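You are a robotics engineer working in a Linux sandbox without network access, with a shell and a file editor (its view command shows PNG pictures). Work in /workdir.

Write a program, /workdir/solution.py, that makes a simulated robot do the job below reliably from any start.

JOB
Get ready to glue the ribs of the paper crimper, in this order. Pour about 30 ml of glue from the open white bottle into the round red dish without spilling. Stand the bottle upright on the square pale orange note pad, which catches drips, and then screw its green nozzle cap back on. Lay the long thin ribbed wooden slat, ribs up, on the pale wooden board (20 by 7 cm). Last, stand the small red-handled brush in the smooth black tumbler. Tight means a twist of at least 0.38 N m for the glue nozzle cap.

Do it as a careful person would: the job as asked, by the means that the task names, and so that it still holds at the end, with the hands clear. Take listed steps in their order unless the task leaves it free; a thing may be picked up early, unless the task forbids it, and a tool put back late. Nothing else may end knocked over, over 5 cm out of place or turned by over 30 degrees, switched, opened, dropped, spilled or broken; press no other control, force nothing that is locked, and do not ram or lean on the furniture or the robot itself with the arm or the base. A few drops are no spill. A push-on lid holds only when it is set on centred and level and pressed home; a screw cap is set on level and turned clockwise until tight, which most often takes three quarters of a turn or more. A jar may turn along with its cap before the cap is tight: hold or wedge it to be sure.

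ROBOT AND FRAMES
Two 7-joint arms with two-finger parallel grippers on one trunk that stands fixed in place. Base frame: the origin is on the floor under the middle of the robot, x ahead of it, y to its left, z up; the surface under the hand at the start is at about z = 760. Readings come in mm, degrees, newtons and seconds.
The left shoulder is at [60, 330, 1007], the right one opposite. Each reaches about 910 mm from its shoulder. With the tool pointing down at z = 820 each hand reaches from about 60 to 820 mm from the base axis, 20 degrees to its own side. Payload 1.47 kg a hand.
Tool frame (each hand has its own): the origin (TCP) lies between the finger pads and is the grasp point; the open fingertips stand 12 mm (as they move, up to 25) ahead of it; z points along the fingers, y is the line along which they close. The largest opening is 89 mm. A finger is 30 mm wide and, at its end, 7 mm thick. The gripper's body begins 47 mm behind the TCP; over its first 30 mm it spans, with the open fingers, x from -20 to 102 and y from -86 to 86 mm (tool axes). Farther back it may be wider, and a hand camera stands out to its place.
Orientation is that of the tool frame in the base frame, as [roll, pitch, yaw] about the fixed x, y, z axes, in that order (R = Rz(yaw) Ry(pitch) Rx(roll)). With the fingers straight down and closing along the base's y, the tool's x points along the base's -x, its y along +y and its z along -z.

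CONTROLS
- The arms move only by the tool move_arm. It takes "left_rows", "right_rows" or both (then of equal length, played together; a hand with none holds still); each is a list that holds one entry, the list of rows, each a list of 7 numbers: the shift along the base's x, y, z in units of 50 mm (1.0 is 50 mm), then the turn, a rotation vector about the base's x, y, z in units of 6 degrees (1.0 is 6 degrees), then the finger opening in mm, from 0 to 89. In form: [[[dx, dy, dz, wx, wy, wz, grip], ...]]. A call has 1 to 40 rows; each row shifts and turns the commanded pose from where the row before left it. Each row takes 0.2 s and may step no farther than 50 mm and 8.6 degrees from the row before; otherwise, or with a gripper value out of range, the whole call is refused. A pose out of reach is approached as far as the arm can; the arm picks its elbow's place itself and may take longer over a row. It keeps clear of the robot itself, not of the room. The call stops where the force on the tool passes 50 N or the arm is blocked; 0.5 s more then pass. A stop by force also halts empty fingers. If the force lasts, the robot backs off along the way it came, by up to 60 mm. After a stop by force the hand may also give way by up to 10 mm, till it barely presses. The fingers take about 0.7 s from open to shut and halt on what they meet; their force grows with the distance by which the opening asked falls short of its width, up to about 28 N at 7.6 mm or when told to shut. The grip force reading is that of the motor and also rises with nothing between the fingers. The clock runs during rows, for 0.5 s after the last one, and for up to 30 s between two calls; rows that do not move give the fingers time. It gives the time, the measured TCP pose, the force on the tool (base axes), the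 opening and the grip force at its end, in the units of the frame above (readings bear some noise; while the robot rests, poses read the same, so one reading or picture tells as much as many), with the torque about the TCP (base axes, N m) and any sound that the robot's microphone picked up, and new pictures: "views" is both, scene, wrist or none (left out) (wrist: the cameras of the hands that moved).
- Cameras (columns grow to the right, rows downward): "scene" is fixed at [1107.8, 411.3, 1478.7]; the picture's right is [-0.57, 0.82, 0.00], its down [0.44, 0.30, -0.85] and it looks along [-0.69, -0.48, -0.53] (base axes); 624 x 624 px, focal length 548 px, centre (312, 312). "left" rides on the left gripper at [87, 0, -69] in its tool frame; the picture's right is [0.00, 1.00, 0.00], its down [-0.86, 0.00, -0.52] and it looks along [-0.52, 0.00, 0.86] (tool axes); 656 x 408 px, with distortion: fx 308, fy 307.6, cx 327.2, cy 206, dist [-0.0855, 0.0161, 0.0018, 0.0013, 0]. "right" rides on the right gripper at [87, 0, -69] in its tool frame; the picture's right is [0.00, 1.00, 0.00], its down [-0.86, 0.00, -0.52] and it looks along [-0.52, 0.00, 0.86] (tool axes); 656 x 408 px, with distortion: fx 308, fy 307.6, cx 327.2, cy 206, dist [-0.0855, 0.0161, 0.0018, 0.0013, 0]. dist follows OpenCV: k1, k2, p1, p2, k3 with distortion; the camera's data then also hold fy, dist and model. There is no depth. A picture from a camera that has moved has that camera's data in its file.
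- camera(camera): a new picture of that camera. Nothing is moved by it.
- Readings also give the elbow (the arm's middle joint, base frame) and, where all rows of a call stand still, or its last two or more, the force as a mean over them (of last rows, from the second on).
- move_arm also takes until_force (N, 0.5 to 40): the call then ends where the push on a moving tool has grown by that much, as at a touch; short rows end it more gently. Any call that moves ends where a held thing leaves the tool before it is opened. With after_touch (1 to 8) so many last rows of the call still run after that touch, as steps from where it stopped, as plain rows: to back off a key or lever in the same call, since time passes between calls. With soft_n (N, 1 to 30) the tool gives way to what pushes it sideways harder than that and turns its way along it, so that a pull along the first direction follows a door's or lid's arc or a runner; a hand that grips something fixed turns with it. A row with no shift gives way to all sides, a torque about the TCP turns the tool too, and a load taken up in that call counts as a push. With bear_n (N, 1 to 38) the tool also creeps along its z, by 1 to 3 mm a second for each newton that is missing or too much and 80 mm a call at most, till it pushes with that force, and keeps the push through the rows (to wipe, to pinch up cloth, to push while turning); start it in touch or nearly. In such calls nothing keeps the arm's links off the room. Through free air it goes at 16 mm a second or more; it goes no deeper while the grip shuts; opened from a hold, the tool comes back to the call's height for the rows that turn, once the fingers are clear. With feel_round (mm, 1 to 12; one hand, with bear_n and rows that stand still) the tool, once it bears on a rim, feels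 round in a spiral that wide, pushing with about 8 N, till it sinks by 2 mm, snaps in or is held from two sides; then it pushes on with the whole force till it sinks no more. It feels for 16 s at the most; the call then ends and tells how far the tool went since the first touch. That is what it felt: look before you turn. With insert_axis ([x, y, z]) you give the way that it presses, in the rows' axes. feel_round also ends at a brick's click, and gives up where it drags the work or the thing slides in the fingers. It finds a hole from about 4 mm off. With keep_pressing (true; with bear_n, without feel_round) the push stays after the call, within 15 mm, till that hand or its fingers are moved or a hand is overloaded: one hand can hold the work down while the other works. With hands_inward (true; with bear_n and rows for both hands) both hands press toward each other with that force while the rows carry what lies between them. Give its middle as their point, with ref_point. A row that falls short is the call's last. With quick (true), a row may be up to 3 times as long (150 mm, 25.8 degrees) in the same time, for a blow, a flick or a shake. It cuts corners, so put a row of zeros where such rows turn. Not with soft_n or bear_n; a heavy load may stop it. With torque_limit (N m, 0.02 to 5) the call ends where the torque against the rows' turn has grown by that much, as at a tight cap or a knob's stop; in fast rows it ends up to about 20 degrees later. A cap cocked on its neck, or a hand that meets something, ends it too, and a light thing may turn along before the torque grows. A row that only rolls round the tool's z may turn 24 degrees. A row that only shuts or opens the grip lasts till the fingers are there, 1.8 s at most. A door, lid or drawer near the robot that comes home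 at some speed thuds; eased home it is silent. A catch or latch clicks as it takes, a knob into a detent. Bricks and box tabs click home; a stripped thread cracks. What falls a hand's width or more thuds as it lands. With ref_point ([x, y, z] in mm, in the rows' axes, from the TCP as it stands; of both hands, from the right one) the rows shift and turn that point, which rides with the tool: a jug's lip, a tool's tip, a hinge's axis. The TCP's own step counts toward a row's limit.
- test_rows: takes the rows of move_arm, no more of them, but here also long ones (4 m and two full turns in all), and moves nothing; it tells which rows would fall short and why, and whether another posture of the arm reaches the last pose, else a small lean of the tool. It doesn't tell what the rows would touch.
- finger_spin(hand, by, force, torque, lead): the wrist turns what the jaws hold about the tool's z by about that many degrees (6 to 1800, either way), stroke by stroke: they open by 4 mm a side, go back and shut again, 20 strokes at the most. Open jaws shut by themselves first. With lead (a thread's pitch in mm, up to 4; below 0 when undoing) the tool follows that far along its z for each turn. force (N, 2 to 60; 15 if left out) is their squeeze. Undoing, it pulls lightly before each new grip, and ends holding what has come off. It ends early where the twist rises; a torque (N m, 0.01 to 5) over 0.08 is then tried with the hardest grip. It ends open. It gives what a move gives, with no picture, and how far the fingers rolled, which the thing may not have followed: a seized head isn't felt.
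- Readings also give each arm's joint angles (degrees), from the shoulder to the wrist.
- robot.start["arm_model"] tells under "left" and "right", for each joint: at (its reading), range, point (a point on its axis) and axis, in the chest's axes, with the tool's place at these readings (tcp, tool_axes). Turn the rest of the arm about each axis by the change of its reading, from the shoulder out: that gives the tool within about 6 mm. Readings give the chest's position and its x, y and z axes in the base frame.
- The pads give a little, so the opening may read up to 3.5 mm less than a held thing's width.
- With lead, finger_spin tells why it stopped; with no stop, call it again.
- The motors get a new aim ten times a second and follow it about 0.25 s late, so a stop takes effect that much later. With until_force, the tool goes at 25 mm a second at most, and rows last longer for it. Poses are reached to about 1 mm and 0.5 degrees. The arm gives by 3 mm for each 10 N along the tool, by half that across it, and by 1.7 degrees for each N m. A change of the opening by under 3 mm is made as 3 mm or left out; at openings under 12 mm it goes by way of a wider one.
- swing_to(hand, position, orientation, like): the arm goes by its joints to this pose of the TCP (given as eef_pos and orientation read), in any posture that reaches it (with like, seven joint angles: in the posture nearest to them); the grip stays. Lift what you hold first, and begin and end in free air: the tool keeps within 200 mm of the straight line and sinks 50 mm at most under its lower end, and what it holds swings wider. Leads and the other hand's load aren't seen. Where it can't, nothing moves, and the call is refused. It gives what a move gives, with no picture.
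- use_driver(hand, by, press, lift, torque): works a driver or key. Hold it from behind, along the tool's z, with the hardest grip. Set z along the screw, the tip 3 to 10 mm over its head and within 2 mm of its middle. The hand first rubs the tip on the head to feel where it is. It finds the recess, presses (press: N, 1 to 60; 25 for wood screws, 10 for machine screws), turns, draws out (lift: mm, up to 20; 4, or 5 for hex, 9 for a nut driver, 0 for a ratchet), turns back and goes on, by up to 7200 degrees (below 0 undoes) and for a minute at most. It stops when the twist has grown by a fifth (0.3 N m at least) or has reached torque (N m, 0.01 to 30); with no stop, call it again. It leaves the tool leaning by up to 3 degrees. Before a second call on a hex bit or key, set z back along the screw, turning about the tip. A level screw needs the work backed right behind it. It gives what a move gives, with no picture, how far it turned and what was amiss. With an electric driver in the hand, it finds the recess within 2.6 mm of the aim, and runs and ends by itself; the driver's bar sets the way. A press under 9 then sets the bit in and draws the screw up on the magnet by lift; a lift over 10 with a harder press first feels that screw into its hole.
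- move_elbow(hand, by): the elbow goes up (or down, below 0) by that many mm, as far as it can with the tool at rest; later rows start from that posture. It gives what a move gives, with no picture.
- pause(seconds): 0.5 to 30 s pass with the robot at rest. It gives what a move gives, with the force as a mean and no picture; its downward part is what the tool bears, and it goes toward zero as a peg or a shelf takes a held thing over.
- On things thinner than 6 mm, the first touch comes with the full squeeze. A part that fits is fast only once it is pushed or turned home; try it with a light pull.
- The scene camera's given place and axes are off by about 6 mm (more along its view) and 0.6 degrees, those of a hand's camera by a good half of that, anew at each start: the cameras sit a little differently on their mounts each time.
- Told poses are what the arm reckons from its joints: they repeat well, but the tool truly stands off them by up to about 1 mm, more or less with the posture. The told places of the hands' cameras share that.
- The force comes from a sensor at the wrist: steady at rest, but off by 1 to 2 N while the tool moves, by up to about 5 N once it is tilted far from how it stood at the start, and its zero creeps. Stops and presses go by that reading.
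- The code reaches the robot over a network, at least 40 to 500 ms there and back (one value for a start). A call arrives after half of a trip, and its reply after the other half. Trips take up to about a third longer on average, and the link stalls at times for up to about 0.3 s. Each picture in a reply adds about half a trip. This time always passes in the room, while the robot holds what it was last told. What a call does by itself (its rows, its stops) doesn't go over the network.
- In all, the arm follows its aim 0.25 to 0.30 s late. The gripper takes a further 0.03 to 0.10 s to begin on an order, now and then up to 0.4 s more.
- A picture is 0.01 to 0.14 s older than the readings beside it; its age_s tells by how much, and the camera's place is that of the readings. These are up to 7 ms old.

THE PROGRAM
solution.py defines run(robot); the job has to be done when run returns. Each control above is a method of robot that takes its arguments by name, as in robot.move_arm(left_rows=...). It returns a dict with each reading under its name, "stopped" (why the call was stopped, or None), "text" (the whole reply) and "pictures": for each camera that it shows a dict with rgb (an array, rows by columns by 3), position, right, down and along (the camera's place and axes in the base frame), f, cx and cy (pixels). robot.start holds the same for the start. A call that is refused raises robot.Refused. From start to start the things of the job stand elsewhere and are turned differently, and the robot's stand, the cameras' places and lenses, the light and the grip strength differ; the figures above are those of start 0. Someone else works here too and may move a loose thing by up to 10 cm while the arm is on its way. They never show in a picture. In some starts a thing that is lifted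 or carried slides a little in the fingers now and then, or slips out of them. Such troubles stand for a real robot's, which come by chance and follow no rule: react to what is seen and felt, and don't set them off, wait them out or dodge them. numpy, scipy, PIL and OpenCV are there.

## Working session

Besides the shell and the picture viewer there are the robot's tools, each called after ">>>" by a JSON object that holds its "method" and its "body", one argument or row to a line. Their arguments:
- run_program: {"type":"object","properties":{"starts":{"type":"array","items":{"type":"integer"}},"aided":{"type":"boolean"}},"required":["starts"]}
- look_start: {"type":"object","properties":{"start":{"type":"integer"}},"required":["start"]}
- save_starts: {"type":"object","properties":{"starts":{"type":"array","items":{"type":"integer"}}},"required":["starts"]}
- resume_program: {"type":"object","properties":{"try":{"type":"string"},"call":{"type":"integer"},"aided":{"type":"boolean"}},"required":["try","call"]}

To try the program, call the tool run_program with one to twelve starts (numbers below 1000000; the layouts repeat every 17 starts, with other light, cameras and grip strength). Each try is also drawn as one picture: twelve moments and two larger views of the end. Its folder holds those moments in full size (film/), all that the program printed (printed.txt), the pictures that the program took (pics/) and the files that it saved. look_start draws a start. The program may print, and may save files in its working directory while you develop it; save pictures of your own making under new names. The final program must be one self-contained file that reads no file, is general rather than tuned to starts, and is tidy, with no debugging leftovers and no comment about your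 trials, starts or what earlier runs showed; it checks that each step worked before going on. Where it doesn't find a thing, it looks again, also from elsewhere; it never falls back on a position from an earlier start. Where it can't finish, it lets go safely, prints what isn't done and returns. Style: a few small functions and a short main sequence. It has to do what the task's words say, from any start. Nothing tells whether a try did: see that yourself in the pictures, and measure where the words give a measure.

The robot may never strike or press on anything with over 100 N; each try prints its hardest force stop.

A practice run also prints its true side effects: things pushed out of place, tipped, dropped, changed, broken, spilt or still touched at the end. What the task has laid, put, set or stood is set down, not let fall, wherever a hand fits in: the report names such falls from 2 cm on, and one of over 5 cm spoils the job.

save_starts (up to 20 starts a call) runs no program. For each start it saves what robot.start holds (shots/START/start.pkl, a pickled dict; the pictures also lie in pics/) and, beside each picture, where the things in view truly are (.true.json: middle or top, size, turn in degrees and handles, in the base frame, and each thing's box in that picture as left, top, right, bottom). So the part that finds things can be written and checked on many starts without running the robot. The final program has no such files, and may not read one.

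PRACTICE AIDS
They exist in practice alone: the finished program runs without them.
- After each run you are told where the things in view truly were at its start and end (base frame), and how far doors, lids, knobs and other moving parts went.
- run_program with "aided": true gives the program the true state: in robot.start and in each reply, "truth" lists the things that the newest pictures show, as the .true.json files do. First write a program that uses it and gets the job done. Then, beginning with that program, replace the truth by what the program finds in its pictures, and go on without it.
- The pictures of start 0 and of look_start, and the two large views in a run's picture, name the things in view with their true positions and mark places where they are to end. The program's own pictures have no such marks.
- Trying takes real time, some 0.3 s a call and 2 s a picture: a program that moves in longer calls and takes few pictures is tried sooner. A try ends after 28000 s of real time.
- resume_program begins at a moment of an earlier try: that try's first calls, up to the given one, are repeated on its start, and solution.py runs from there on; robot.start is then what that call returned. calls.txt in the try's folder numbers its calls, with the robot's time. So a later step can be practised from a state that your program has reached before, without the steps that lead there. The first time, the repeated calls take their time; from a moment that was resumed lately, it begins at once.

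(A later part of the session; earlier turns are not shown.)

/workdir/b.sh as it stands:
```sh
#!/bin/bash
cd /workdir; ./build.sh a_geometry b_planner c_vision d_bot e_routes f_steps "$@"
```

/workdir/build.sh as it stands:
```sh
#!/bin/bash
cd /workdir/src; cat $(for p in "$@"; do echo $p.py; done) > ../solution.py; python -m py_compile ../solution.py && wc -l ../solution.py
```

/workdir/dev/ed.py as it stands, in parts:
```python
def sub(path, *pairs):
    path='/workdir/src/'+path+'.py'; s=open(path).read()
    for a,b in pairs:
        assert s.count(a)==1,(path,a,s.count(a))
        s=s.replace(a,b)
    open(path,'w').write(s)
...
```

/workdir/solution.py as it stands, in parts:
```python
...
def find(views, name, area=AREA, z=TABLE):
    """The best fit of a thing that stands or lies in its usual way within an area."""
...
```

```bash
cd /workdir && cat src/f_steps.py src/z_dev.py src/x4.py; cat dev/r.py dev/ed.py
```

```text
# ---------------------------------------------------------------- looking about

STATIONS = np.array([(640, 170, 1030), (480, 130, 1030), (260, 110, 1060), (380, 290, 1030)])
PARKING = np.array([330, 500, 1100])
BASES = {"bottle": ("pad", PAD_TOP, (36, 36)), "cap": ("bottle", CAP_SEAT, (6, 6)),
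         "slat": ("board", BOARD_TOP, (100, 30)), "upturned slat": ("board", BOARD_TOP, (100, 30))}
SEEN = 0.18


def go_to(bot, hand, position, pitch):
    def route(heading):
        return Route([Pose(position, attitude(heading, pitch))], dislike=abs(heading) / 30)
    bot.swing([hand], route, {"heading": np.arange(-20, 21, 10)}, count=200)


def park(bot, hand):
    place = PARKING * [1, bot.arms[hand].sign, 1]
    if length(bot.pose(hand).position - place) > 10:
        go_to(bot, hand, place, 90)


def offset(pose, base):
    """How far a pose is from the middle of a base, along and across that."""
    return abs((base.inverse() @ pose).position[:2])


def locate(bot, views, name):
    """Notes where a thing is: on the base where it belongs, on the table or, though it shows less well, where it was."""
    need, before, fit = 0.55 if name == "cap" else 0.4, bot.things.pop(name, None), find(views, name)
    if name in BASES and BASES[name][0] in bot.things.keys() - bot.held.keys():
        base, height, extent = bot.things[BASES[name][0]], *BASES[name][1:]
        on_top = find(views, name, base.position[:2, None] + [-70, 70], base.position[2] + height)
        if on_top.score > 0.75 * max(need, fit.score) and all(offset(on_top.pose, base) < extent):
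            fit, need = on_top, 0
    if fit.score > need:
        bot.things[name] = fit.pose
    elif before and refine(views, MODELS[name], before, (3, 3, 0, 0, 0, 1)).score > 0.7 * need:
        bot.things[name] = before


def survey(bot, spread):
    """Looks over the table with the free hands, from places that vary by spread, and notes where the things are."""
    free, views = [hand for hand in HANDS if not bot.load(hand)], []
    for station in STATIONS:
        for side in HANDS:
            hand = side if side in free else other_hand(side)
            with suppress(Trouble):
                go_to(bot, hand, station * [1, bot.arms[side].sign, 1] + spread * RANDOM.uniform((-1, -1, 0), 1), 60)
                views.append(bot.view(hand))
    for hand in free:
        park(bot, hand)
    require(views, "the table cannot be seen")
    for name in ("pad", "board", "dish", "tumbler", "bottle", "cap", "slat", "upturned slat", "brush"):
        if name not in bot.held and not (name == "upturned slat" and "slat" in bot.things):
            locate(bot, views, name)
    if "bottle" in bot.things.keys() - bot.held.keys():
        bot.things["bottle"] = refine(views, MODELS["bottle"], bot.things["bottle"], (2, 2, 0, 0, 0, 60)).pose
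    bot.clutter = clutter_distance(views, bot.posts(POSTS))


def watch(bot, hand, name):
    """Checks that a thing is still where it was, and notes its place more exactly."""
    fit, slack = refine([bot.view(hand)], MODELS[name], bot.things[name], (9, 9, 0, 0, 0, 3)), 7 + MODELS[name].point.max(0) / 10
    require(fit.score > SEEN and all(offset(fit.pose, bot.things[name]) < slack[:2]), f"the {name} is not where it was")
    bot.things[name] = fit.pose


def stand_by(bot, hand, point):
    """Brings a free hand to where it sees a place that the working hand's own camera cannot see."""
    bot.swing([hand], *lookout_route(bot, hand, point), count=400)


def regard(bot, name):
    """Notes how a thing sits in the fingers; gives the view."""
    hand = bot.held[name].hand
    view = bot.view(hand)
    slid, swung = (refine([view], MODELS[name], bot.where(name), (6, 3, 6, 0, tilt, 0), 12) for tilt in (0, 12))
    fit = swung if swung.score > slid.score + 0.06 else slid
    require(fit.score > SEEN, f"the {name} does not show in the fingers")
    bot.held[name] = Held(hand, fit.pose.inverse() @ bot.pose(hand))
    return view


# ---------------------------------------------------------------- handling things

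Grip = namedtuple("Grip", "opening least most flat waiting")
Grip.__doc__ = "The opening before a grasp, the widths in it, whether the thing lies flat, and how high a hand waits with it."
GRIPS = {"bottle": Grip(OPEN, 36, 52, False, 250), "cap": Grip(56, 26, 32, False, 250), "brush": Grip(36, 12, 19, True, 300),
         "slat": Grip(36, 16, 23, True, 60), "upturned slat": Grip(36, 16, 23, True, 60)}


def touch_down(bot, hand, goal, slack=7):
    """Lowers a hand till it bears on something, which has to be at about the goal."""
    require(not bot.play(hand, [goal.raised(slack + 3)], step=5, until_force=5), f"the {hand} hand met something too soon")
    require(bot.play(hand, [goal.raised(-slack)], step=2, until_force=3), f"the {hand} hand met nothing")


def shut_on(bot, hand, name):
    bot.jaws(hand, 0)
    require(GRIPS[name].least < bot.width(hand) < GRIPS[name].most, f"the fingers did not close on the {name}")


def seize(bot, hand, name, route, choice):
    """Closes in on a thing, looking at it anew on the way, and shuts the fingers on it."""
    grip = GRIPS[name]
    for back in (APPROACH, 65, 35, 22 * grip.flat):
        watch(bot, hand, name)
        bot.grip[hand] = grip.opening
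        bot.move(hand, route(**choice).take[-1].back(back), step=30)
    if grip.flat:
        touch_down(bot, hand, route(**choice).take[-1], 15)
    shut_on(bot, hand, name)


def take(bot, name, route, options, hands=HANDS, count=600, **how):
    """Picks a thing up unless it is held, and lifts it; gives the hand and the choice for the rest of the route."""
    how.update(handled=name, opening=GRIPS[name].opening, count=count)
    if name in bot.held:
        _, hand, choice, *_ = bot.plans([bot.held[name].hand], route, options, swing=False, **how)[0]
    else:
        _, hand, choice, *_ = bot.swing(hands, route, options, **how)
        seize(bot, hand, name, route, choice)
        bot.held[name] = Held(hand, route(**choice).grasp)
        bot.placed.discard(name)
    bot.move(hand, route(**choice).carry[0], step=25)
    return hand, choice


def release(bot, hand, name, back):
    """Opens the fingers and draws them back."""
    bot.things[name] = bot.where(name)
    bot.held.pop(name, None)
    bot.placed.add(name)
    bot.jaws(hand, GRIPS[name].opening + 6 * GRIPS[name].flat)
    bot.move(hand, bot.pose(hand).back(back), step=20)


def clear_away(bot, hand):
    """Takes an empty hand up and to its side."""
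    pose = bot.pose(hand)
    bot.move(hand, pose.at(max(pose.position[2], HOVER)))
    bot.jaws(hand, OPEN)
    park(bot, hand)


def put_back(bot, name):
    """Sets a thing down where it was taken from."""
    def route(turn, height):
        goal = bot.things[name].facing(bot.things[name].yaw + turn)
        return transfer(bot, name, None, height, [goal.at(TABLE + height), goal], 70, abs(turn) / 90 + height / 200)
    hand, choice = take(bot, name, route, {"turn": HEADINGS, "height": [40, 100, 150] if GRIPS[name].flat else [150, 200]})
    bot.move(hand, route(**choice).carry[-2], route(**choice).carry[-1].raised(25), step=25, turn=6)
    touch_down(bot, hand, route(**choice).carry[-1], 15)
    release(bot, hand, name, 70)
    clear_away(bot, hand)


def rests_on_base(bot, name, extent):
    """Whether a thing was set down, is on top of its base, and is this near the middle of that."""
    if name not in bot.placed or not {name, BASES[name][0]} <= bot.things.keys():
        return False
    pose, base, height = bot.things[name], bot.things[BASES[name][0]], BASES[name][1]
    return abs(pose.position[2] - base.position[2] - height) < 5 and all(offset(pose, base) < extent)


# ---------------------------------------------------------------- the glue

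DOSE, AFTERFLOW = 30.0, 1.5


def is_poured(bot):
    return bot.glue > DOSE - AFTERFLOW


def pour_glue(bot):
    route, options = bottle_route(bot, by_dish=True)
    hand, choice = take(bot, "bottle", route, options, count=1500, into="dish")

    def tip(tilt, lift=0, turn=6):
        grasp = bot.held["bottle"].grasp
        bot.move(hand, pouring(bot.things["dish"], choice["spout"], tilt, grasp.heading).raised(lift) @ grasp, step=25, turn=turn)

    regard(bot, "bottle")
    bot.move(hand, route(**choice).carry[1], step=25, turn=6)
    over_dish = bot.pose(hand)
    try:
        for lift in (40, 0):
            tip(SAFE_TILT, lift)
            watch(bot, hand, "dish")
        regard(bot, "bottle")
        meter_out(bot, hand, tip)
    finally:
        tip(SAFE_TILT)
        bot.call("pause", seconds=3)
        tip(SAFE_TILT, 40)
        bot.move(hand, over_dish, step=25, turn=6)
    stand_bottle(bot)


def meter_out(bot, hand, tip):
    """Tilts the bottle on, slowly once the glue runs, till the dish holds the dose."""
    tilt, amounts, dish = SAFE_TILT, [0, 0], bot.things["dish"]
    while not is_poured(bot):
        require(tilt < 110, "no more glue comes out")
        tilt += 0.4 if bot.glue > 6 else 1.5
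        tip(tilt, turn=0.5)
        view = bot.view(hand)
        dish = refine([view], RIM, dish, (3, 3, 2, 0, 0, 0), 16).pose
        amounts.append(glue_amount(view, dish))
        bot.glue = np.median(amounts[-3:])


def is_on_pad(bot):
    return rests_on_base(bot, "bottle", 16)


def stand_bottle(bot):
    route, options = bottle_route(bot, by_dish=False)
    hand, choice = take(bot, "bottle", route, options)
    helper = other_hand(hand)
    bot.move(hand, route(**choice).carry[-2], route(**choice).carry[-1].raised(60), step=25, turn=6)
    stand_by(bot, helper, bot.things["pad"].raised(PAD_TOP).position)
    watch(bot, helper, "pad")
    regard(bot, "bottle")
    touch_down(bot, hand, route(**choice).carry[-1])
    watch(bot, helper, "pad")
    require(all(offset(bot.where("bottle"), bot.things["pad"]) < 10), "the bottle is not in the middle of the pad")
    release(bot, hand, "bottle", 70)
    park(bot, helper)
    clear_away(bot, hand)


# ---------------------------------------------------------------- the cap

TWIST = 0.5
AT_NECK = {"handled": "bottle", "opening": 40, "room": 15}


def is_capped(bot):
    return rests_on_base(bot, "cap", 6)


def is_tight(bot):
    return bot.tight


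def plan_holds(bot):
    """The ways for a free hand to hold the bottle so that the other can reach its neck, the best first."""
    found = []
    for hand, side in [(hand, side) for hand in HANDS for side in (0, 180) if not bot.load(hand)]:
        with suppress(Trouble):
            route, options = hold_route(bot, [side])
            plan = bot.plans([hand], route, options, count=400, handled="bottle")[0]
            screw = bot.plans([other_hand(hand)], *screw_route(bot, route(**plan.choice).take[-1]), beside=plan.last, **AT_NECK)[0]
            found.append(plan._replace(cost=plan.cost + screw.cost))
    require(found, "the hands cannot both reach the bottle")
    return sorted(found, key=lambda plan: plan.cost)


def screw_cap(bot):
    if not is_capped(bot):
        capper = other_hand(plan_holds(bot)[0].hand)
        take(bot, "cap", *cap_route(bot), hands=[capper])
        park(bot, capper)
    hold = hold_route(bot)[0]
    _, holder, choice, *_ = bot.begin(hold, plan_holds(bot))
    seize(bot, holder, "bottle", hold, choice)
    watch(bot, holder, "bottle")
    capper = other_hand(holder)
    heading = bot.pose(holder).heading + bot.swing([capper], *screw_route(bot, bot.pose(holder)), **AT_NECK).choice["side"]
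    if "cap" in bot.held:
        set_cap_on(bot, capper, heading)
    tighten(bot, capper, heading)
    bot.move(capper, bot.pose(capper).raised(APPROACH), step=20)
    clear_away(bot, capper)
    release(bot, holder, "bottle", APPROACH)
    clear_away(bot, holder)


def set_cap_on(bot, hand, heading):
    """Lowers the cap over the neck, feeling round if it lands on the rim, and lets it rest there."""
    def over_neck(height):
        grasp = bot.held["cap"].grasp
        return bot.things["bottle"].raised(height).facing(heading - grasp.heading) @ grasp

    def is_seated():
        return bot.where("cap").position[2] - bot.things["bottle"].position[2] < NECK_TOP - 5

    for gap in (30, 10):
        bot.move(hand, over_neck(NECK_TOP + gap), step=20)
        ring = refine([regard(bot, "cap")], RING, bot.things["bottle"], (5, 5, 0, 0, 0, 0))
        require(ring.score > SEEN, "the bottle's neck does not show")
        bot.things["bottle"] = ring.pose
    bot.move(hand, over_neck(NECK_TOP + 5))
    touched = bot.play(hand, [over_neck(CAP_SEAT - 3)], step=2, until_force=3)
    for feeling in ({}, {"feel_round": 5}):
        if not is_seated():
            bot.play(hand, [bot.pose(hand)] * 5, bear_n=6, **feeling)
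    require(touched and is_seated(), "the cap does not settle on the neck")
    del bot.held["cap"]
    bot.placed.add("cap")
    bot.cap_turn = 0.0
    bot.jaws(hand, AT_NECK["opening"])


def stroke(bot, hand, heading, angle, pace):
    """Grips the cap, turns it clockwise by the angle or till it resists, and lets go; tells whether it resisted."""
    start, end = (bot.things["cap"].raised(1).facing(heading + way * angle / 2) @ CAP_GRASP for way in (1, -1))
    bot.move(hand, start.at(bot.pose(hand).position[2]), start, step=20)
    shut_on(bot, hand, "cap")
    stop = bot.play(hand, [Pose(bot.pose(hand).position, end.axes)], turn=pace, bear_n=5, torque_limit=TWIST)
    bot.cap_turn += wrap(start.yaw - bot.pose(hand).yaw)
    bot.jaws(hand, AT_NECK["opening"])
    return "torque" in stop


def tighten(bot, hand, heading):
    """Turns the cap on till it twice withstands the twist. If it binds early, it is cocked and is turned back."""
    bot.things["cap"], bot.grip[hand], stops = bot.things["bottle"].raised(CAP_SEAT), AT_NECK["opening"], 0
    for _ in range(14):
        stops = stops + 1 if stroke(bot, hand, heading, 90, 2 if stops else 5) else 0
        if stops and bot.cap_turn < 100:
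            stops = 0
            stroke(bot, hand, heading, -90, 5)
        if stops == 2:
            bot.tight = True
            return
    raise Trouble("the cap does not get tight")


# ---------------------------------------------------------------- the slat and the brush

def is_on_board(bot):
    return rests_on_base(bot, "slat", (45, 12))


def lay_slat(bot):
    if "slat" not in bot.things:
        turn_slat_over(bot)
    route, options = slat_route(bot)
    hand, choice = take(bot, "slat", route, options)
    bot.move(hand, route(**choice).carry[-2], route(**choice).carry[-1].raised(15), step=30)
    touch_down(bot, hand, route(**choice).carry[-1], 9)
    release(bot, hand, "slat", 40)
    clear_away(bot, hand)


def turn_slat_over(bot):
    """One hand offers the upturned slat and lets go, the other rolls it over by its end, the first takes it again."""
    offer, options = offer_route(bot)
    hand, choice = take(bot, "upturned slat", offer, options)
    bot.move(hand, offer(**choice).carry[-1], step=30)
    helper, grasp, hold = other_hand(hand), bot.held["upturned slat"].grasp, bot.pose(hand)
    roll, options = roll_route(bot, helper)
    _, before, *rolls, after = roll(**bot.swing([helper], roll, options, opening=40, beside=bot.joints(hand)).choice).take
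    bot.grip[helper] = 40
    bot.move(helper, before, rolls[0], step=20)
    bot.jaws(helper, 0)
    require(bot.width(helper) > 1.5, "the other hand has missed the slat")
    del bot.held["upturned slat"]
    bot.jaws(hand, 50)
    bot.move(hand, hold.raised(30))
    bot.move(helper, *rolls[1:])
    bot.move(hand, hold.raised(-3), step=15)
    shut_on(bot, hand, "slat")
    bot.things["slat"], bot.held["slat"] = bot.things.pop("upturned slat"), Held(hand, grasp)
    bot.jaws(helper, 40)
    bot.move(helper, after, step=20)
    clear_away(bot, helper)


def is_in_tumbler(bot):
    return "brush" in bot.placed and "brush" not in bot.things


def stand_brush(bot):
    route, options = brush_route(bot)
    hand, choice = take(bot, "brush", route, options, into="tumbler")
    helper = other_hand(hand)
    bot.move(hand, route(**choice).carry[-2], step=30)
    stand_by(bot, helper, bot.things["tumbler"].raised(125).position)
    watch(bot, helper, "tumbler")
    regard(bot, "brush")
    bot.move(hand, route(**choice).carry[-2])
    touch_down(bot, hand, route(**choice).carry[-1], 10)
    watch(bot, helper, "tumbler")
    require(length(offset(bot.where("brush"), bot.things["tumbler"])) < 25, "the brush is not in the tumbler")
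    release(bot, hand, "brush", 50)
    bot.view(helper)
    park(bot, helper)
    clear_away(bot, hand)


# ---------------------------------------------------------------- the job

Step = namedtuple("Step", "do is_done words")
STEPS = [Step(pour_glue, is_poured, "pour the glue into the dish"),
         Step(stand_bottle, is_on_pad, "stand the bottle on the pad"),
         Step(screw_cap, is_tight, "screw the cap on tight"),
         Step(lay_slat, is_on_board, "lay the slat on the board"),
         Step(stand_brush, is_in_tumbler, "stand the brush in the tumbler")]
ROUNDS = 20


def steps_left(bot):
    return [step for step in STEPS if not step.is_done(bot)]


def back_off(bot):
    """Takes the hands out of the work, the higher one first; what they still carry, they keep."""
    for name in bot.lost():
        del bot.held[name]
    for hand in sorted(HANDS, key=lambda hand: -bot.pose(hand).position[2]):
        name, pose = bot.load(hand), bot.pose(hand)
        with suppress(Trouble):
            if name:
                bot.move(hand, pose.at(max(pose.position[2], TABLE + GRIPS[name].waiting)), step=25)
                continue
            bot.jaws(hand, np.clip(bot.width(hand) + 16, bot.grip[hand], OPEN))
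            if pose.position[2] < HOVER - 10:
                bot.move(hand, pose.back(70), step=20)
            clear_away(bot, hand)


def unload(bot, names):
    """Puts these things back if they are still held."""
    for name in bot.held.keys() & names:
        try:
            put_back(bot, name)
        except Trouble as trouble:
            print(f"Putting the {name} back: {trouble}.")
            back_off(bot)


def give_up(bot):
    """Frees the hands; what cannot be put back is set down right where it is."""
    unload(bot, list(bot.held))
    for name, (hand, _) in list(bot.held.items()):
        with suppress(Trouble):
            bot.play(hand, [bot.pose(hand).at(TABLE)], step=5, until_force=4)
            release(bot, hand, name, 70)
    back_off(bot)
    print("Not done:", "; ".join(step.words for step in steps_left(bot)) or "the last look over the table")


def run(robot):
    """Looks over the table and does the first step that is left, till a look shows that none is."""
    bot, troubles = Bot(robot), 0
    for _ in range(ROUNDS):
        carried = list(bot.held)
        try:
            survey(bot, min(20 * troubles, 50))
            if not steps_left(bot):
                print(f"Done, with about {bot.glue + AFTERFLOW:.0f} ml of glue in the dish.")
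                return
            steps_left(bot)[0].do(bot)
        except Trouble as trouble:
            print(f"Beginning again: {trouble}.")
            troubles += 1
            back_off(bot)
            unload(bot, carried + ["slat", "upturned slat"])
    give_up(bot)


# ================= development logging
import pickle, sys, time, traceback
NAMES={'white glue bottle':'bottle','glue nozzle cap':'cap','glue dish':'dish','sticky notes':'pad','three-rib crimper slat':'slat','scrap board':'board','glue brush':'brush','black tumbler':'tumbler'}
LOG=[]; TRUTH={}; STATE={}
def _note(rep):
    t=rep.get('truth')
    if t:
        for x in (t['things'] if isinstance(t,dict) else t): TRUTH[NAMES.get(x['name'],x['name'])]=dict(x,when=len(LOG))
def _stack(depth=2):
    f=sys._getframe(depth); out=[]
    while f and f.f_code.co_name not in('attempt','_run','run'):
        if f.f_code.co_name[0] not in '_<': out.append(f.f_code.co_name)
        f=f.f_back
    return '/'.join(out[::-1])
def _r(x,n=1): return np.round(np.asarray(x,float),n).tolist()
TEXT=open('log.txt','w'); _print=print
def say(*a): _print(f"[{STATE.get('n',0):3d} t={STATE['bot'].reading['time']:6.1f}]",*a,file=TEXT,flush=True)
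def print(*a): _print(f"[{STATE.get('n',0)}]",*a); _print(*a,file=TEXT,flush=True)
_call,_view,_refine,_find,_amount,_plans,_run=Bot.call,Bot.view,refine,find,glue_amount,Bot.plans,run
def _logged_call(self,control,**a):
    STATE['bot']=self; self.reading.pop('truth',None)
    try: _call(self,control,**a)
    except Trouble as e: STATE['n']=STATE.get('n',0)+1; say('REFUSED',_stack(),e); raise
    STATE['n']=STATE.get('n',0)+1; r=self.reading; _note(r)
    if control=='camera': return
    h=a.get('hand') or ('left' if 'left_rows' in a else 'right')
    extra=[l for l in r['text'].split('\n') if l and not l.startswith(('left','right','time','chest','stopped','taken'))]
    where=_stack()
    if r['stopped'] or extra or where.endswith('jaws') and not self.grip[h] or 'stroke' in where and a.get('bear_n') or a.get('bear_n') or 'turn_slat' in where:
        say(where,h,r[h+'_eef_pos'],r[h+'_orientation'],'F',r[h+'_contact_force'],'T',r[h+'_torque'],'w',r[h+'_width'],(r['stopped'] or '').split('): ')[-1][:(200 if a.get('feel_round') else 32)],*extra)
def _logged_view(self,hand):
    v=_view(self,hand)
    LOG.append(dict(n=STATE['n'],tag=_stack(),hand=hand,position=v.position.copy(),tool=tuple(self.pose(hand)),width=self.width(hand),time=self.reading['time'],
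        truth={k:dict(x) for k,x in TRUTH.items()},things={k:tuple(p) for k,p in self.things.items()},held={k:(x.hand,tuple(x.grasp)) for k,x in self.held.items()},fits=[]))
    return v
CENTRE={'bottle':63,'cap':23,'dish':23,'pad':5,'slat':2.5,'board':6,'brush':5,'tumbler':62.5,'upturned slat':2.5}
def _err(name,pose):
    if name.split()[-1] not in TRUTH: return ''
    t=TRUTH[name.split()[-1]]; c=pose.place(np.array([[0,0,CENTRE[name]]]))[0]
    tilt=np.degrees(np.arccos(np.clip(pose.axes[2,2],-1,1)))
    return f"err {_r(c-t['centre'])} yaw {wrap(pose.yaw-t['yaw'],YAWS.get(name,(1e-3,))[0]):.0f} tilt {tilt:.0f}/{t['tilt']}"+(' (old)' if t['when']<len(LOG)-1 else '')
def _logged_refine(views,model,pose,reach,*a,**k):
    fit=_refine(views,model,pose,reach,*a,**k); caller=sys._getframe(1).f_code.co_name
    if caller not in('find','polish','view'):
        name=next((n for n,m in MODELS.items() if m is model),'dish' if model is RIM else 'bottle')
        d=pose.inverse()@fit.pose
        LOG[-1]['fits'].append((name,tuple(pose),tuple(fit.pose),fit.score,fit.count))
        if caller!='meter_out': say(_stack(),name,f'score {fit.score:.2f}/{fit.count:.0f} moved',_r(d.position),_r(turn_between(np.eye(3),d.axes),0),_err(name,fit.pose))
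        else: STATE['rim']=f'rim {fit.score:.2f} {_r(fit.pose.position)}'
    return fit
def _logged_find(views,name,*a,**k):
    fit=_find(views,name,*a,**k); say('find',name,f'score {fit.score:.2f}/{fit.count:.0f}',_r(fit.pose.position,0),_r(fit.pose.yaw,0),_err(name,fit.pose)); return fit
def _logged_amount(view,dish):
    a=_amount(view,dish); b=STATE['bot']; up=b.where('bottle').axes[2,2]
    say(f'glue {a:.1f} tilt {np.degrees(np.arccos(up)):.1f}',STATE.get('rim'),TRUTH.get('bottle',{}).get('tilt','')); return a
def _logged_plans(self,*a,**k):
    STATE['bot']=self; p=_plans(self,*a,**k); w=_stack()
    if 'go_to' not in w or p[0].cost>2: say(w,f'plan {p[0].cost:.1f}',p[0].hand,{n:int(v) for n,v in p[0].choice.items()},_r(p[0].first,0))
    return p
Bot.call,Bot.view,refine,find,glue_amount,Bot.plans=_logged_call,_logged_view,_logged_refine,_logged_find,_logged_amount,_logged_plans
ROUNDS=9
def run(robot):
    _note(robot.start)
    try: _run(robot)
    except Exception: print(traceback.format_exc())
    pickle.dump(LOG,open('log.pkl','wb'))

DOSE=-5
import sys,glob,pickle,time; sys.path.insert(0,'/workdir/dev')
from fake import source
from mont import mont
import cam
exec(source('a_geometry','b_planner','c_vision','d_bot','e_routes','f_steps'))
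np.set_printoptions(precision=2,suppress=True,linewidth=170)
def load(run):
    d=glob.glob(f'/workdir/runs/{run}*')[0]; L=pickle.load(open(d+'/log.pkl','rb')); F=sorted(glob.glob(d+'/pics/*.png'))
    F=[f for f in F if not f.split('/')[-1].startswith('000_')]
    assert len(F)==len(L),(len(F),len(L))
    for e,f in zip(L,F): e['file']=f; e['tool']=Pose(*e['tool'])
    return L
def view(e): return View(cam.load(e['file'][:-4]),e['position'],e['tool'],e['width'])
def lab(e):
    im=cv2.imread(e['file']); cv2.putText(im,f"{e['n']} {e['tag'][-45:]} {e['hand']}",(4,18),0,0.6,(255,0,0),2); return im
def draw(v,items,size=None,text='',crop=True):
    im=v.rgb[:,:,::-1].clip(0,255).astype(np.uint8); im[np.isnan(v.veil)]//=2; im[np.isnan(v.veil),0]+=60; H,W=im.shape[:2]; P=[]
    for model,pose in items:
        eye=pose[1].T@(v.position-pose[0]); s=((eye-model.point)*model.front).sum(1)>0; b=((eye-model.point)*model.back).sum(1)>0
        P.append(v.project(pose[0]+model.point[s!=b]@pose[1].T))
    px=np.vstack(P); ok=(px[:,0]>0)&(px[:,0]<W)&(px[:,1]>0)&(px[:,1]<H); size=size or 300
    if not ok.any(): return np.zeros((size,size,3),np.uint8)
    lo,hi=px[ok].min(0),px[ok].max(0); c=(lo+hi)/2; half=(hi-lo).max()/2+14; k=size/2/half
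    out=cv2.warpAffine(im,np.array([[k,0,size/2-k*c[0]],[0,k,size/2-k*c[1]]]),(size,size),flags=cv2.INTER_CUBIC)
    for pts,col in zip(P,[(255,0,255),(0,0,255),(255,255,0)]):
        for p in pts: cv2.circle(out,tuple(((p-c)*k*16+size*8).astype(int)),22,col,-1,cv2.LINE_AA,4)
    cv2.putText(out,text,(3,14),0,0.45,(255,255,255),3);cv2.putText(out,text,(3,14),0,0.45,(0,0,0),1); return out
if __name__=='__main__':
    L=load(sys.argv[1]); pat=sys.argv[2].split(',')
    sel=[e for e in L if any((p.isdigit() and e['n']==int(p)) or (not p.isdigit() and p in e['tag']) for p in pat)]
    mont('/workdir/my/m.png',[lab(e) for e in sel],int(sys.argv[3]),float(sys.argv[4]))
def sub(path, *pairs):
    path='/workdir/src/'+path+'.py'; s=open(path).read()
    for a,b in pairs:
        assert s.count(a)==1,(path,a,s.count(a))
        s=s.replace(a,b)
    open(path,'w').write(s)
def cut(path,start,end,new):
    path='/workdir/src/'+path+'.py'; s=open(path).read()
    i=s.index(start); j=s.index(end,i) if end else len(s)
    open(path,'w').write(s[:i]+new+s[j:])
```

```bash
cd /workdir/dev && python - <<'E'
from ed import *
sub('f_steps',('''need, before, fit = 0.55 if name == "cap" else 0.4, bot.things.pop(name, None), find(views, name)''','''need, before, fit = NEEDED.get(name, 0.4), bot.things.pop(name, None), find(views, name)'''),
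('''SEEN = 0.18
''','''NEEDED = {"cap": 0.55, "upturned slat": 0.5}
SEEN = 0.18
'''))
E
cd /workdir; echo 'STEPS=STEPS[3:]' > src/x6.py; ./b.sh z_dev x6; tail -3 solution.py
```

```text
1384 ../solution.py
    except Exception: print(traceback.format_exc())
    pickle.dump(LOG,open('log.pkl','wb'))
STEPS=STEPS[3:]
```

>>> {"method": "run_program", "body": {
  "starts": [0,1,2,3],
  "aided": true
}}

```text
start 0: the program ran to its end; ended at 187 s after 103 calls; force stops 0; side effects: none; picture: runs/016_start0/film.png
truly, at the start (base frame, mm): white glue bottle middle [504.0, 28.0, 823.0], turned -41.0 degrees; glue dish middle [281.0, 25.0, 783.0], turned 44.0 degrees; sticky notes middle [420.0, 133.0, 765.0], turned 2.0 degrees; three-rib crimper slat middle [708.0, -301.0, 762.0], turned 87.0 degrees; scrap board middle [561.0, -150.0, 766.0], turned 101.0 degrees; glue brush middle [276.0, -163.0, 765.0], turned -72.0 degrees; black tumbler middle [413.0, 241.0, 823.0], turned 23.0 degrees; stapler arm middle [535.0, 272.0, 801.0], turned to -0.0 degrees (shut 0.0, open 9.0); glue nozzle cap middle [410.0, -50.0, 783.0], turned 90.0 degrees; stapler middle [535.0, 270.0, 776.0], turned 98.0 degrees
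truly, at the end (base frame, mm): white glue bottle middle [504.0, 28.0, 823.0], turned -41.0 degrees; glue dish middle [281.0, 25.0, 783.0], turned 44.0 degrees; sticky notes middle [420.0, 133.0, 765.0], turned 2.0 degrees; three-rib crimper slat middle [562.0, -155.0, 774.0], turned 101.0 degrees; scrap board middle [561.0, -150.0, 766.0], turned 101.0 degrees; glue brush middle [409.0, 243.0, 843.0], turned 82.0 degrees; black tumbler middle [413.0, 237.0, 823.0], turned 20.0 degrees; glue stick cap middle [430.0, 480.0, 842.0], turned 90.0 degrees; glue stick middle [430.0, 480.0, 804.0], turned 90.0 degrees; bone folder middle [340.0, 530.0, 763.0], turned 90.0 degrees; finished prop bag middle [500.0, -600.0, 783.0]; yardstick middle [270.0, 650.0, 761.0], turned 90.0 degrees; spring clamp arm middle [382.0, 699.0, 773.0], turned to -0.0 degrees (shut 0.0, open 36.0); spring clamp middle [413.0, 695.0, 773.0], turned 90.0 degrees; stapler arm middle [535.0, 272.0, 801.0], turned to -0.0 degrees (shut 0.0, open 9.0); stapler middle [535.0, 270.0, 776.0], turned 98.0 degrees
truly, parts that move: stapler arm turns from 0 (shut) to 9 (open) degrees: -0 at the start, -0 to -0 on the way, -0 at the end; binder clip handle turns from 0 (shut) to 42 (open) degrees: -0 at the start, -0 to -0 on the way, -0 at the end; binder clip handle turns from 0 (shut) to 42 (open) degrees: -0 at the start, -0 to -0 on the way, -0 at the end; left glasses arm turns from 0 (shut) to 72 (open) degrees: 0 at the start, 0 to 0 on the way, 0 at the end; spring clamp arm turns from 0 (shut) to 36 (open) degrees: -0 at the start, -0 to -0 on the way, -0 at the end; binder clip handle turns from 0 (shut) to 42 (open) degrees: -0 at the start, -0 to -0 on the way, -0 at the end
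[103] Done, with about 2 ml of glue in the dish.

start 1: the program ran to its end; ended at 246 s after 137 calls; force stops 0; side effects: none; picture: runs/016_start1/film.png
truly, at the start (base frame, mm): white glue bottle middle [512.0, 51.0, 823.0], turned -71.0 degrees; glue dish middle [390.0, 359.0, 783.0], turned -168.0 degrees; sticky notes middle [358.0, 28.0, 765.0], turned 13.0 degrees; three-rib crimper slat middle [626.0, -251.0, 762.0], turned -100.0 degrees; scrap board middle [460.0, -284.0, 766.0], turned 17.0 degrees; glue brush middle [282.0, -240.0, 765.0], turned 78.0 degrees; black tumbler middle [716.0, 84.0, 823.0], turned 50.0 degrees; stapler arm middle [535.0, 272.0, 801.0], turned to -0.0 degrees (shut 0.0, open 9.0); stapler middle [535.0, 270.0, 776.0], turned 98.0 degrees; glue stick cap middle [430.0, 480.0, 842.0], turned 90.0 degrees; eraser middle [640.0, 220.0, 766.0], turned 120.0 degrees; binder clip handle middle [611.0, 361.0, 779.0], turned to -0.0 degrees (shut 0.0, open 42.0); glue stick middle [430.0, 480.0, 804.0], turned 90.0 degrees; glue nozzle cap middle [410.0, -50.0, 783.0], turned 90.0 degrees; binder clip handle middle [655.0, 332.0, 779.0], turned to -0.0 degrees (shut 0.0, open 42.0); binder clip middle [614.0, 362.0, 767.0], turned 110.0 degrees
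truly, at the end (base frame, mm): white glue bottle middle [512.0, 51.0, 823.0], turned -71.0 degrees; glue dish middle [390.0, 359.0, 783.0], turned -168.0 degrees; sticky notes middle [358.0, 28.0, 765.0], turned 13.0 degrees; three-rib crimper slat middle [457.0, -283.0, 774.0], turned -163.0 degrees; scrap board middle [460.0, -284.0, 766.0], turned 17.0 degrees; glue brush middle [736.0, 88.0, 847.0], turned 47.0 degrees; black tumbler middle [718.0, 85.0, 823.0], turned 48.0 degrees; glue stick cap middle [430.0, 480.0, 842.0], turned 90.0 degrees; glue stick middle [430.0, 480.0, 804.0], turned 90.0 degrees; bone folder middle [340.0, 530.0, 763.0], turned 90.0 degrees; finished prop bag middle [500.0, -600.0, 783.0]; yardstick middle [270.0, 650.0, 761.0], turned 90.0 degrees; spring clamp arm middle [382.0, 699.0, 773.0], turned to -0.0 degrees (shut 0.0, open 36.0); spring clamp middle [413.0, 695.0, 773.0], turned 90.0 degrees; stapler arm middle [535.0, 272.0, 801.0], turned to -0.0 degrees (shut 0.0, open 9.0); stapler middle [535.0, 270.0, 776.0], turned 98.0 degrees
truly, parts that move: stapler arm turns from 0 (shut) to 9 (open) degrees: -0 at the start, -0 to -0 on the way, -0 at the end; binder clip handle turns from 0 (shut) to 42 (open) degrees: -0 at the start, -0 to -0 on the way, -0 at the end; binder clip handle turns from 0 (shut) to 42 (open) degrees: -0 at the start, -0 to -0 on the way, -0 at the end; left glasses arm turns from 0 (shut) to 72 (open) degrees: 0 at the start, 0 to 0 on the way, 0 at the end; spring clamp arm turns from 0 (shut) to 36 (open) degrees: -0 at the start, -0 to -0 on the way, -0 at the end; binder clip handle turns from 0 (shut) to 42 (open) degrees: -0 at the start, -0 to -0 on the way, -0 at the end
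[26] Beginning again: the slat is not where it was.
[137] Done, with about 2 ml of glue in the dish.

start 2: the program ran to its end; ended at 213 s after 103 calls; force stops 0; side effects: none; picture: runs/016_start2/film.png
truly, at the start (base frame, mm): white glue bottle middle [696.0, 71.0, 823.0], turned 165.0 degrees; glue dish middle [310.0, 55.0, 783.0], turned -45.0 degrees; sticky notes middle [356.0, -150.0, 765.0], turned -145.0 degrees; three-rib crimper slat middle [642.0, -54.0, 762.0], turned 169.0 degrees; scrap board middle [602.0, -236.0, 766.0], turned 78.0 degrees; glue brush middle [409.0, -345.0, 765.0], turned 140.0 degrees; black tumbler middle [510.0, 76.0, 823.0], turned 175.0 degrees; glue nozzle cap middle [460.0, -50.0, 783.0], turned 90.0 degrees
truly, at the end (base frame, mm): white glue bottle middle [696.0, 71.0, 823.0], turned 165.0 degrees; glue dish middle [310.0, 55.0, 783.0], turned -45.0 degrees; sticky notes middle [356.0, -150.0, 765.0], turned -145.0 degrees; three-rib crimper slat middle [602.0, -233.0, 774.0], turned 77.0 degrees; scrap board middle [602.0, -236.0, 766.0], turned 78.0 degrees; glue brush middle [496.0, 90.0, 847.0], turned 143.0 degrees; black tumbler middle [510.0, 78.0, 823.0], turned 175.0 degrees; glue stick cap middle [480.0, 480.0, 842.0], turned 90.0 degrees; glue stick middle [480.0, 480.0, 804.0], turned 90.0 degrees; bone folder middle [390.0, 530.0, 763.0], turned 90.0 degrees; yardstick middle [320.0, 650.0, 761.0], turned 90.0 degrees; spring clamp arm middle [432.0, 699.0, 773.0], turned to -0.0 degrees (shut 0.0, open 36.0); finished prop bag middle [550.0, -600.0, 783.0]; spring clamp middle [463.0, 695.0, 773.0], turned 90.0 degrees
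truly, parts that move: stapler arm turns from 0 (shut) to 9 (open) degrees: -0 at the start, -0 to -0 on the way, -0 at the end; binder clip handle turns from 0 (shut) to 42 (open) degrees: -0 at the start, -0 to -0 on the way, -0 at the end; binder clip handle turns from 0 (shut) to 42 (open) degrees: -0 at the start, -0 to -0 on the way, -0 at the end; spring clamp arm turns from 0 (shut) to 36 (open) degrees: -0 at the start, -0 to -0 on the way, -0 at the end; binder clip handle turns from 0 (shut) to 42 (open) degrees: -0 at the start, -0 to -0 on the way, -0 at the end
[103] Done, with about 2 ml of glue in the dish.

start 3: the program ran to its end; ended at 198 s after 103 calls; force stops 0; side effects: none; picture: runs/016_start3/film.png
truly, at the start (base frame, mm): white glue bottle middle [763.0, 146.0, 823.0], turned -82.0 degrees; glue dish middle [456.0, 304.0, 783.0], turned -159.0 degrees; sticky notes middle [455.0, 165.0, 765.0], turned -6.0 degrees; three-rib crimper slat middle [731.0, -294.0, 762.0], turned -100.0 degrees; scrap board middle [610.0, -298.0, 766.0], turned 89.0 degrees; glue brush middle [519.0, -258.0, 765.0], turned 106.0 degrees; black tumbler middle [586.0, -121.0, 823.0], turned 169.0 degrees; glue stick cap middle [480.0, 430.0, 842.0], turned 90.0 degrees; spring clamp arm middle [432.0, 649.0, 773.0], turned to -0.0 degrees (shut 0.0, open 36.0); yardstick middle [320.0, 600.0, 761.0], turned 90.0 degrees; spring clamp middle [463.0, 645.0, 773.0], turned 90.0 degrees; bone folder middle [390.0, 480.0, 763.0], turned 90.0 degrees; glue stick middle [480.0, 430.0, 804.0], turned 90.0 degrees; spring clamp arm middle [432.0, 819.0, 773.0], turned to -0.0 degrees (shut 0.0, open 36.0); glue nozzle cap middle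 [460.0, -100.0, 783.0], turned 90.0 degrees; spring clamp middle [462.0, 815.0, 773.0], turned 90.0 degrees
truly, at the end (base frame, mm): white glue bottle middle [763.0, 146.0, 823.0], turned -82.0 degrees; glue dish middle [456.0, 304.0, 783.0], turned -159.0 degrees; sticky notes middle [455.0, 165.0, 765.0], turned -6.0 degrees; three-rib crimper slat middle [610.0, -316.0, 774.0], turned -91.0 degrees; scrap board middle [610.0, -298.0, 766.0], turned 89.0 degrees; glue brush middle [589.0, -102.0, 847.0], turned 56.0 degrees; black tumbler middle [586.0, -120.0, 823.0], turned 169.0 degrees; glue stick cap middle [480.0, 430.0, 842.0], turned 90.0 degrees; glue stick middle [480.0, 430.0, 804.0], turned 90.0 degrees; bone folder middle [390.0, 480.0, 763.0], turned 90.0 degrees; yardstick middle [320.0, 600.0, 761.0], turned 90.0 degrees; spring clamp arm middle [432.0, 649.0, 773.0], turned to -0.0 degrees (shut 0.0, open 36.0); spring clamp middle [463.0, 645.0, 773.0], turned 90.0 degrees; finished prop bag middle [550.0, -650.0, 783.0]
truly, parts that move: spring clamp arm turns from 0 (shut) to 36 (open) degrees: -0 at the start, -0 to -0 on the way, -0 at the end; spring clamp arm turns from 0 (shut) to 36 (open) degrees: -0 at the start, -0 to -0 on the way, -0 at the end; stapler arm turns from 0 (shut) to 9 (open) degrees: -0 at the start, -0 to -0 on the way, -0 at the end; binder clip handle turns from 0 (shut) to 42 (open) degrees: -0 at the start, -0 to -0 on the way, -0 at the end; binder clip handle turns from 0 (shut) to 42 (open) degrees: -0 at the start, -0 to -0 on the way, -0 at the end; left glasses arm turns from 0 (shut) to 72 (open) degrees: 0 at the start, 0 to 0 on the way, 0 at the end; spring clamp arm turns from 0 (shut) to 36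 (open) degrees: -0 at the start, -0 to -0 on the way, -0 at the end
[103] Done, with about 2 ml of glue in the dish.
```

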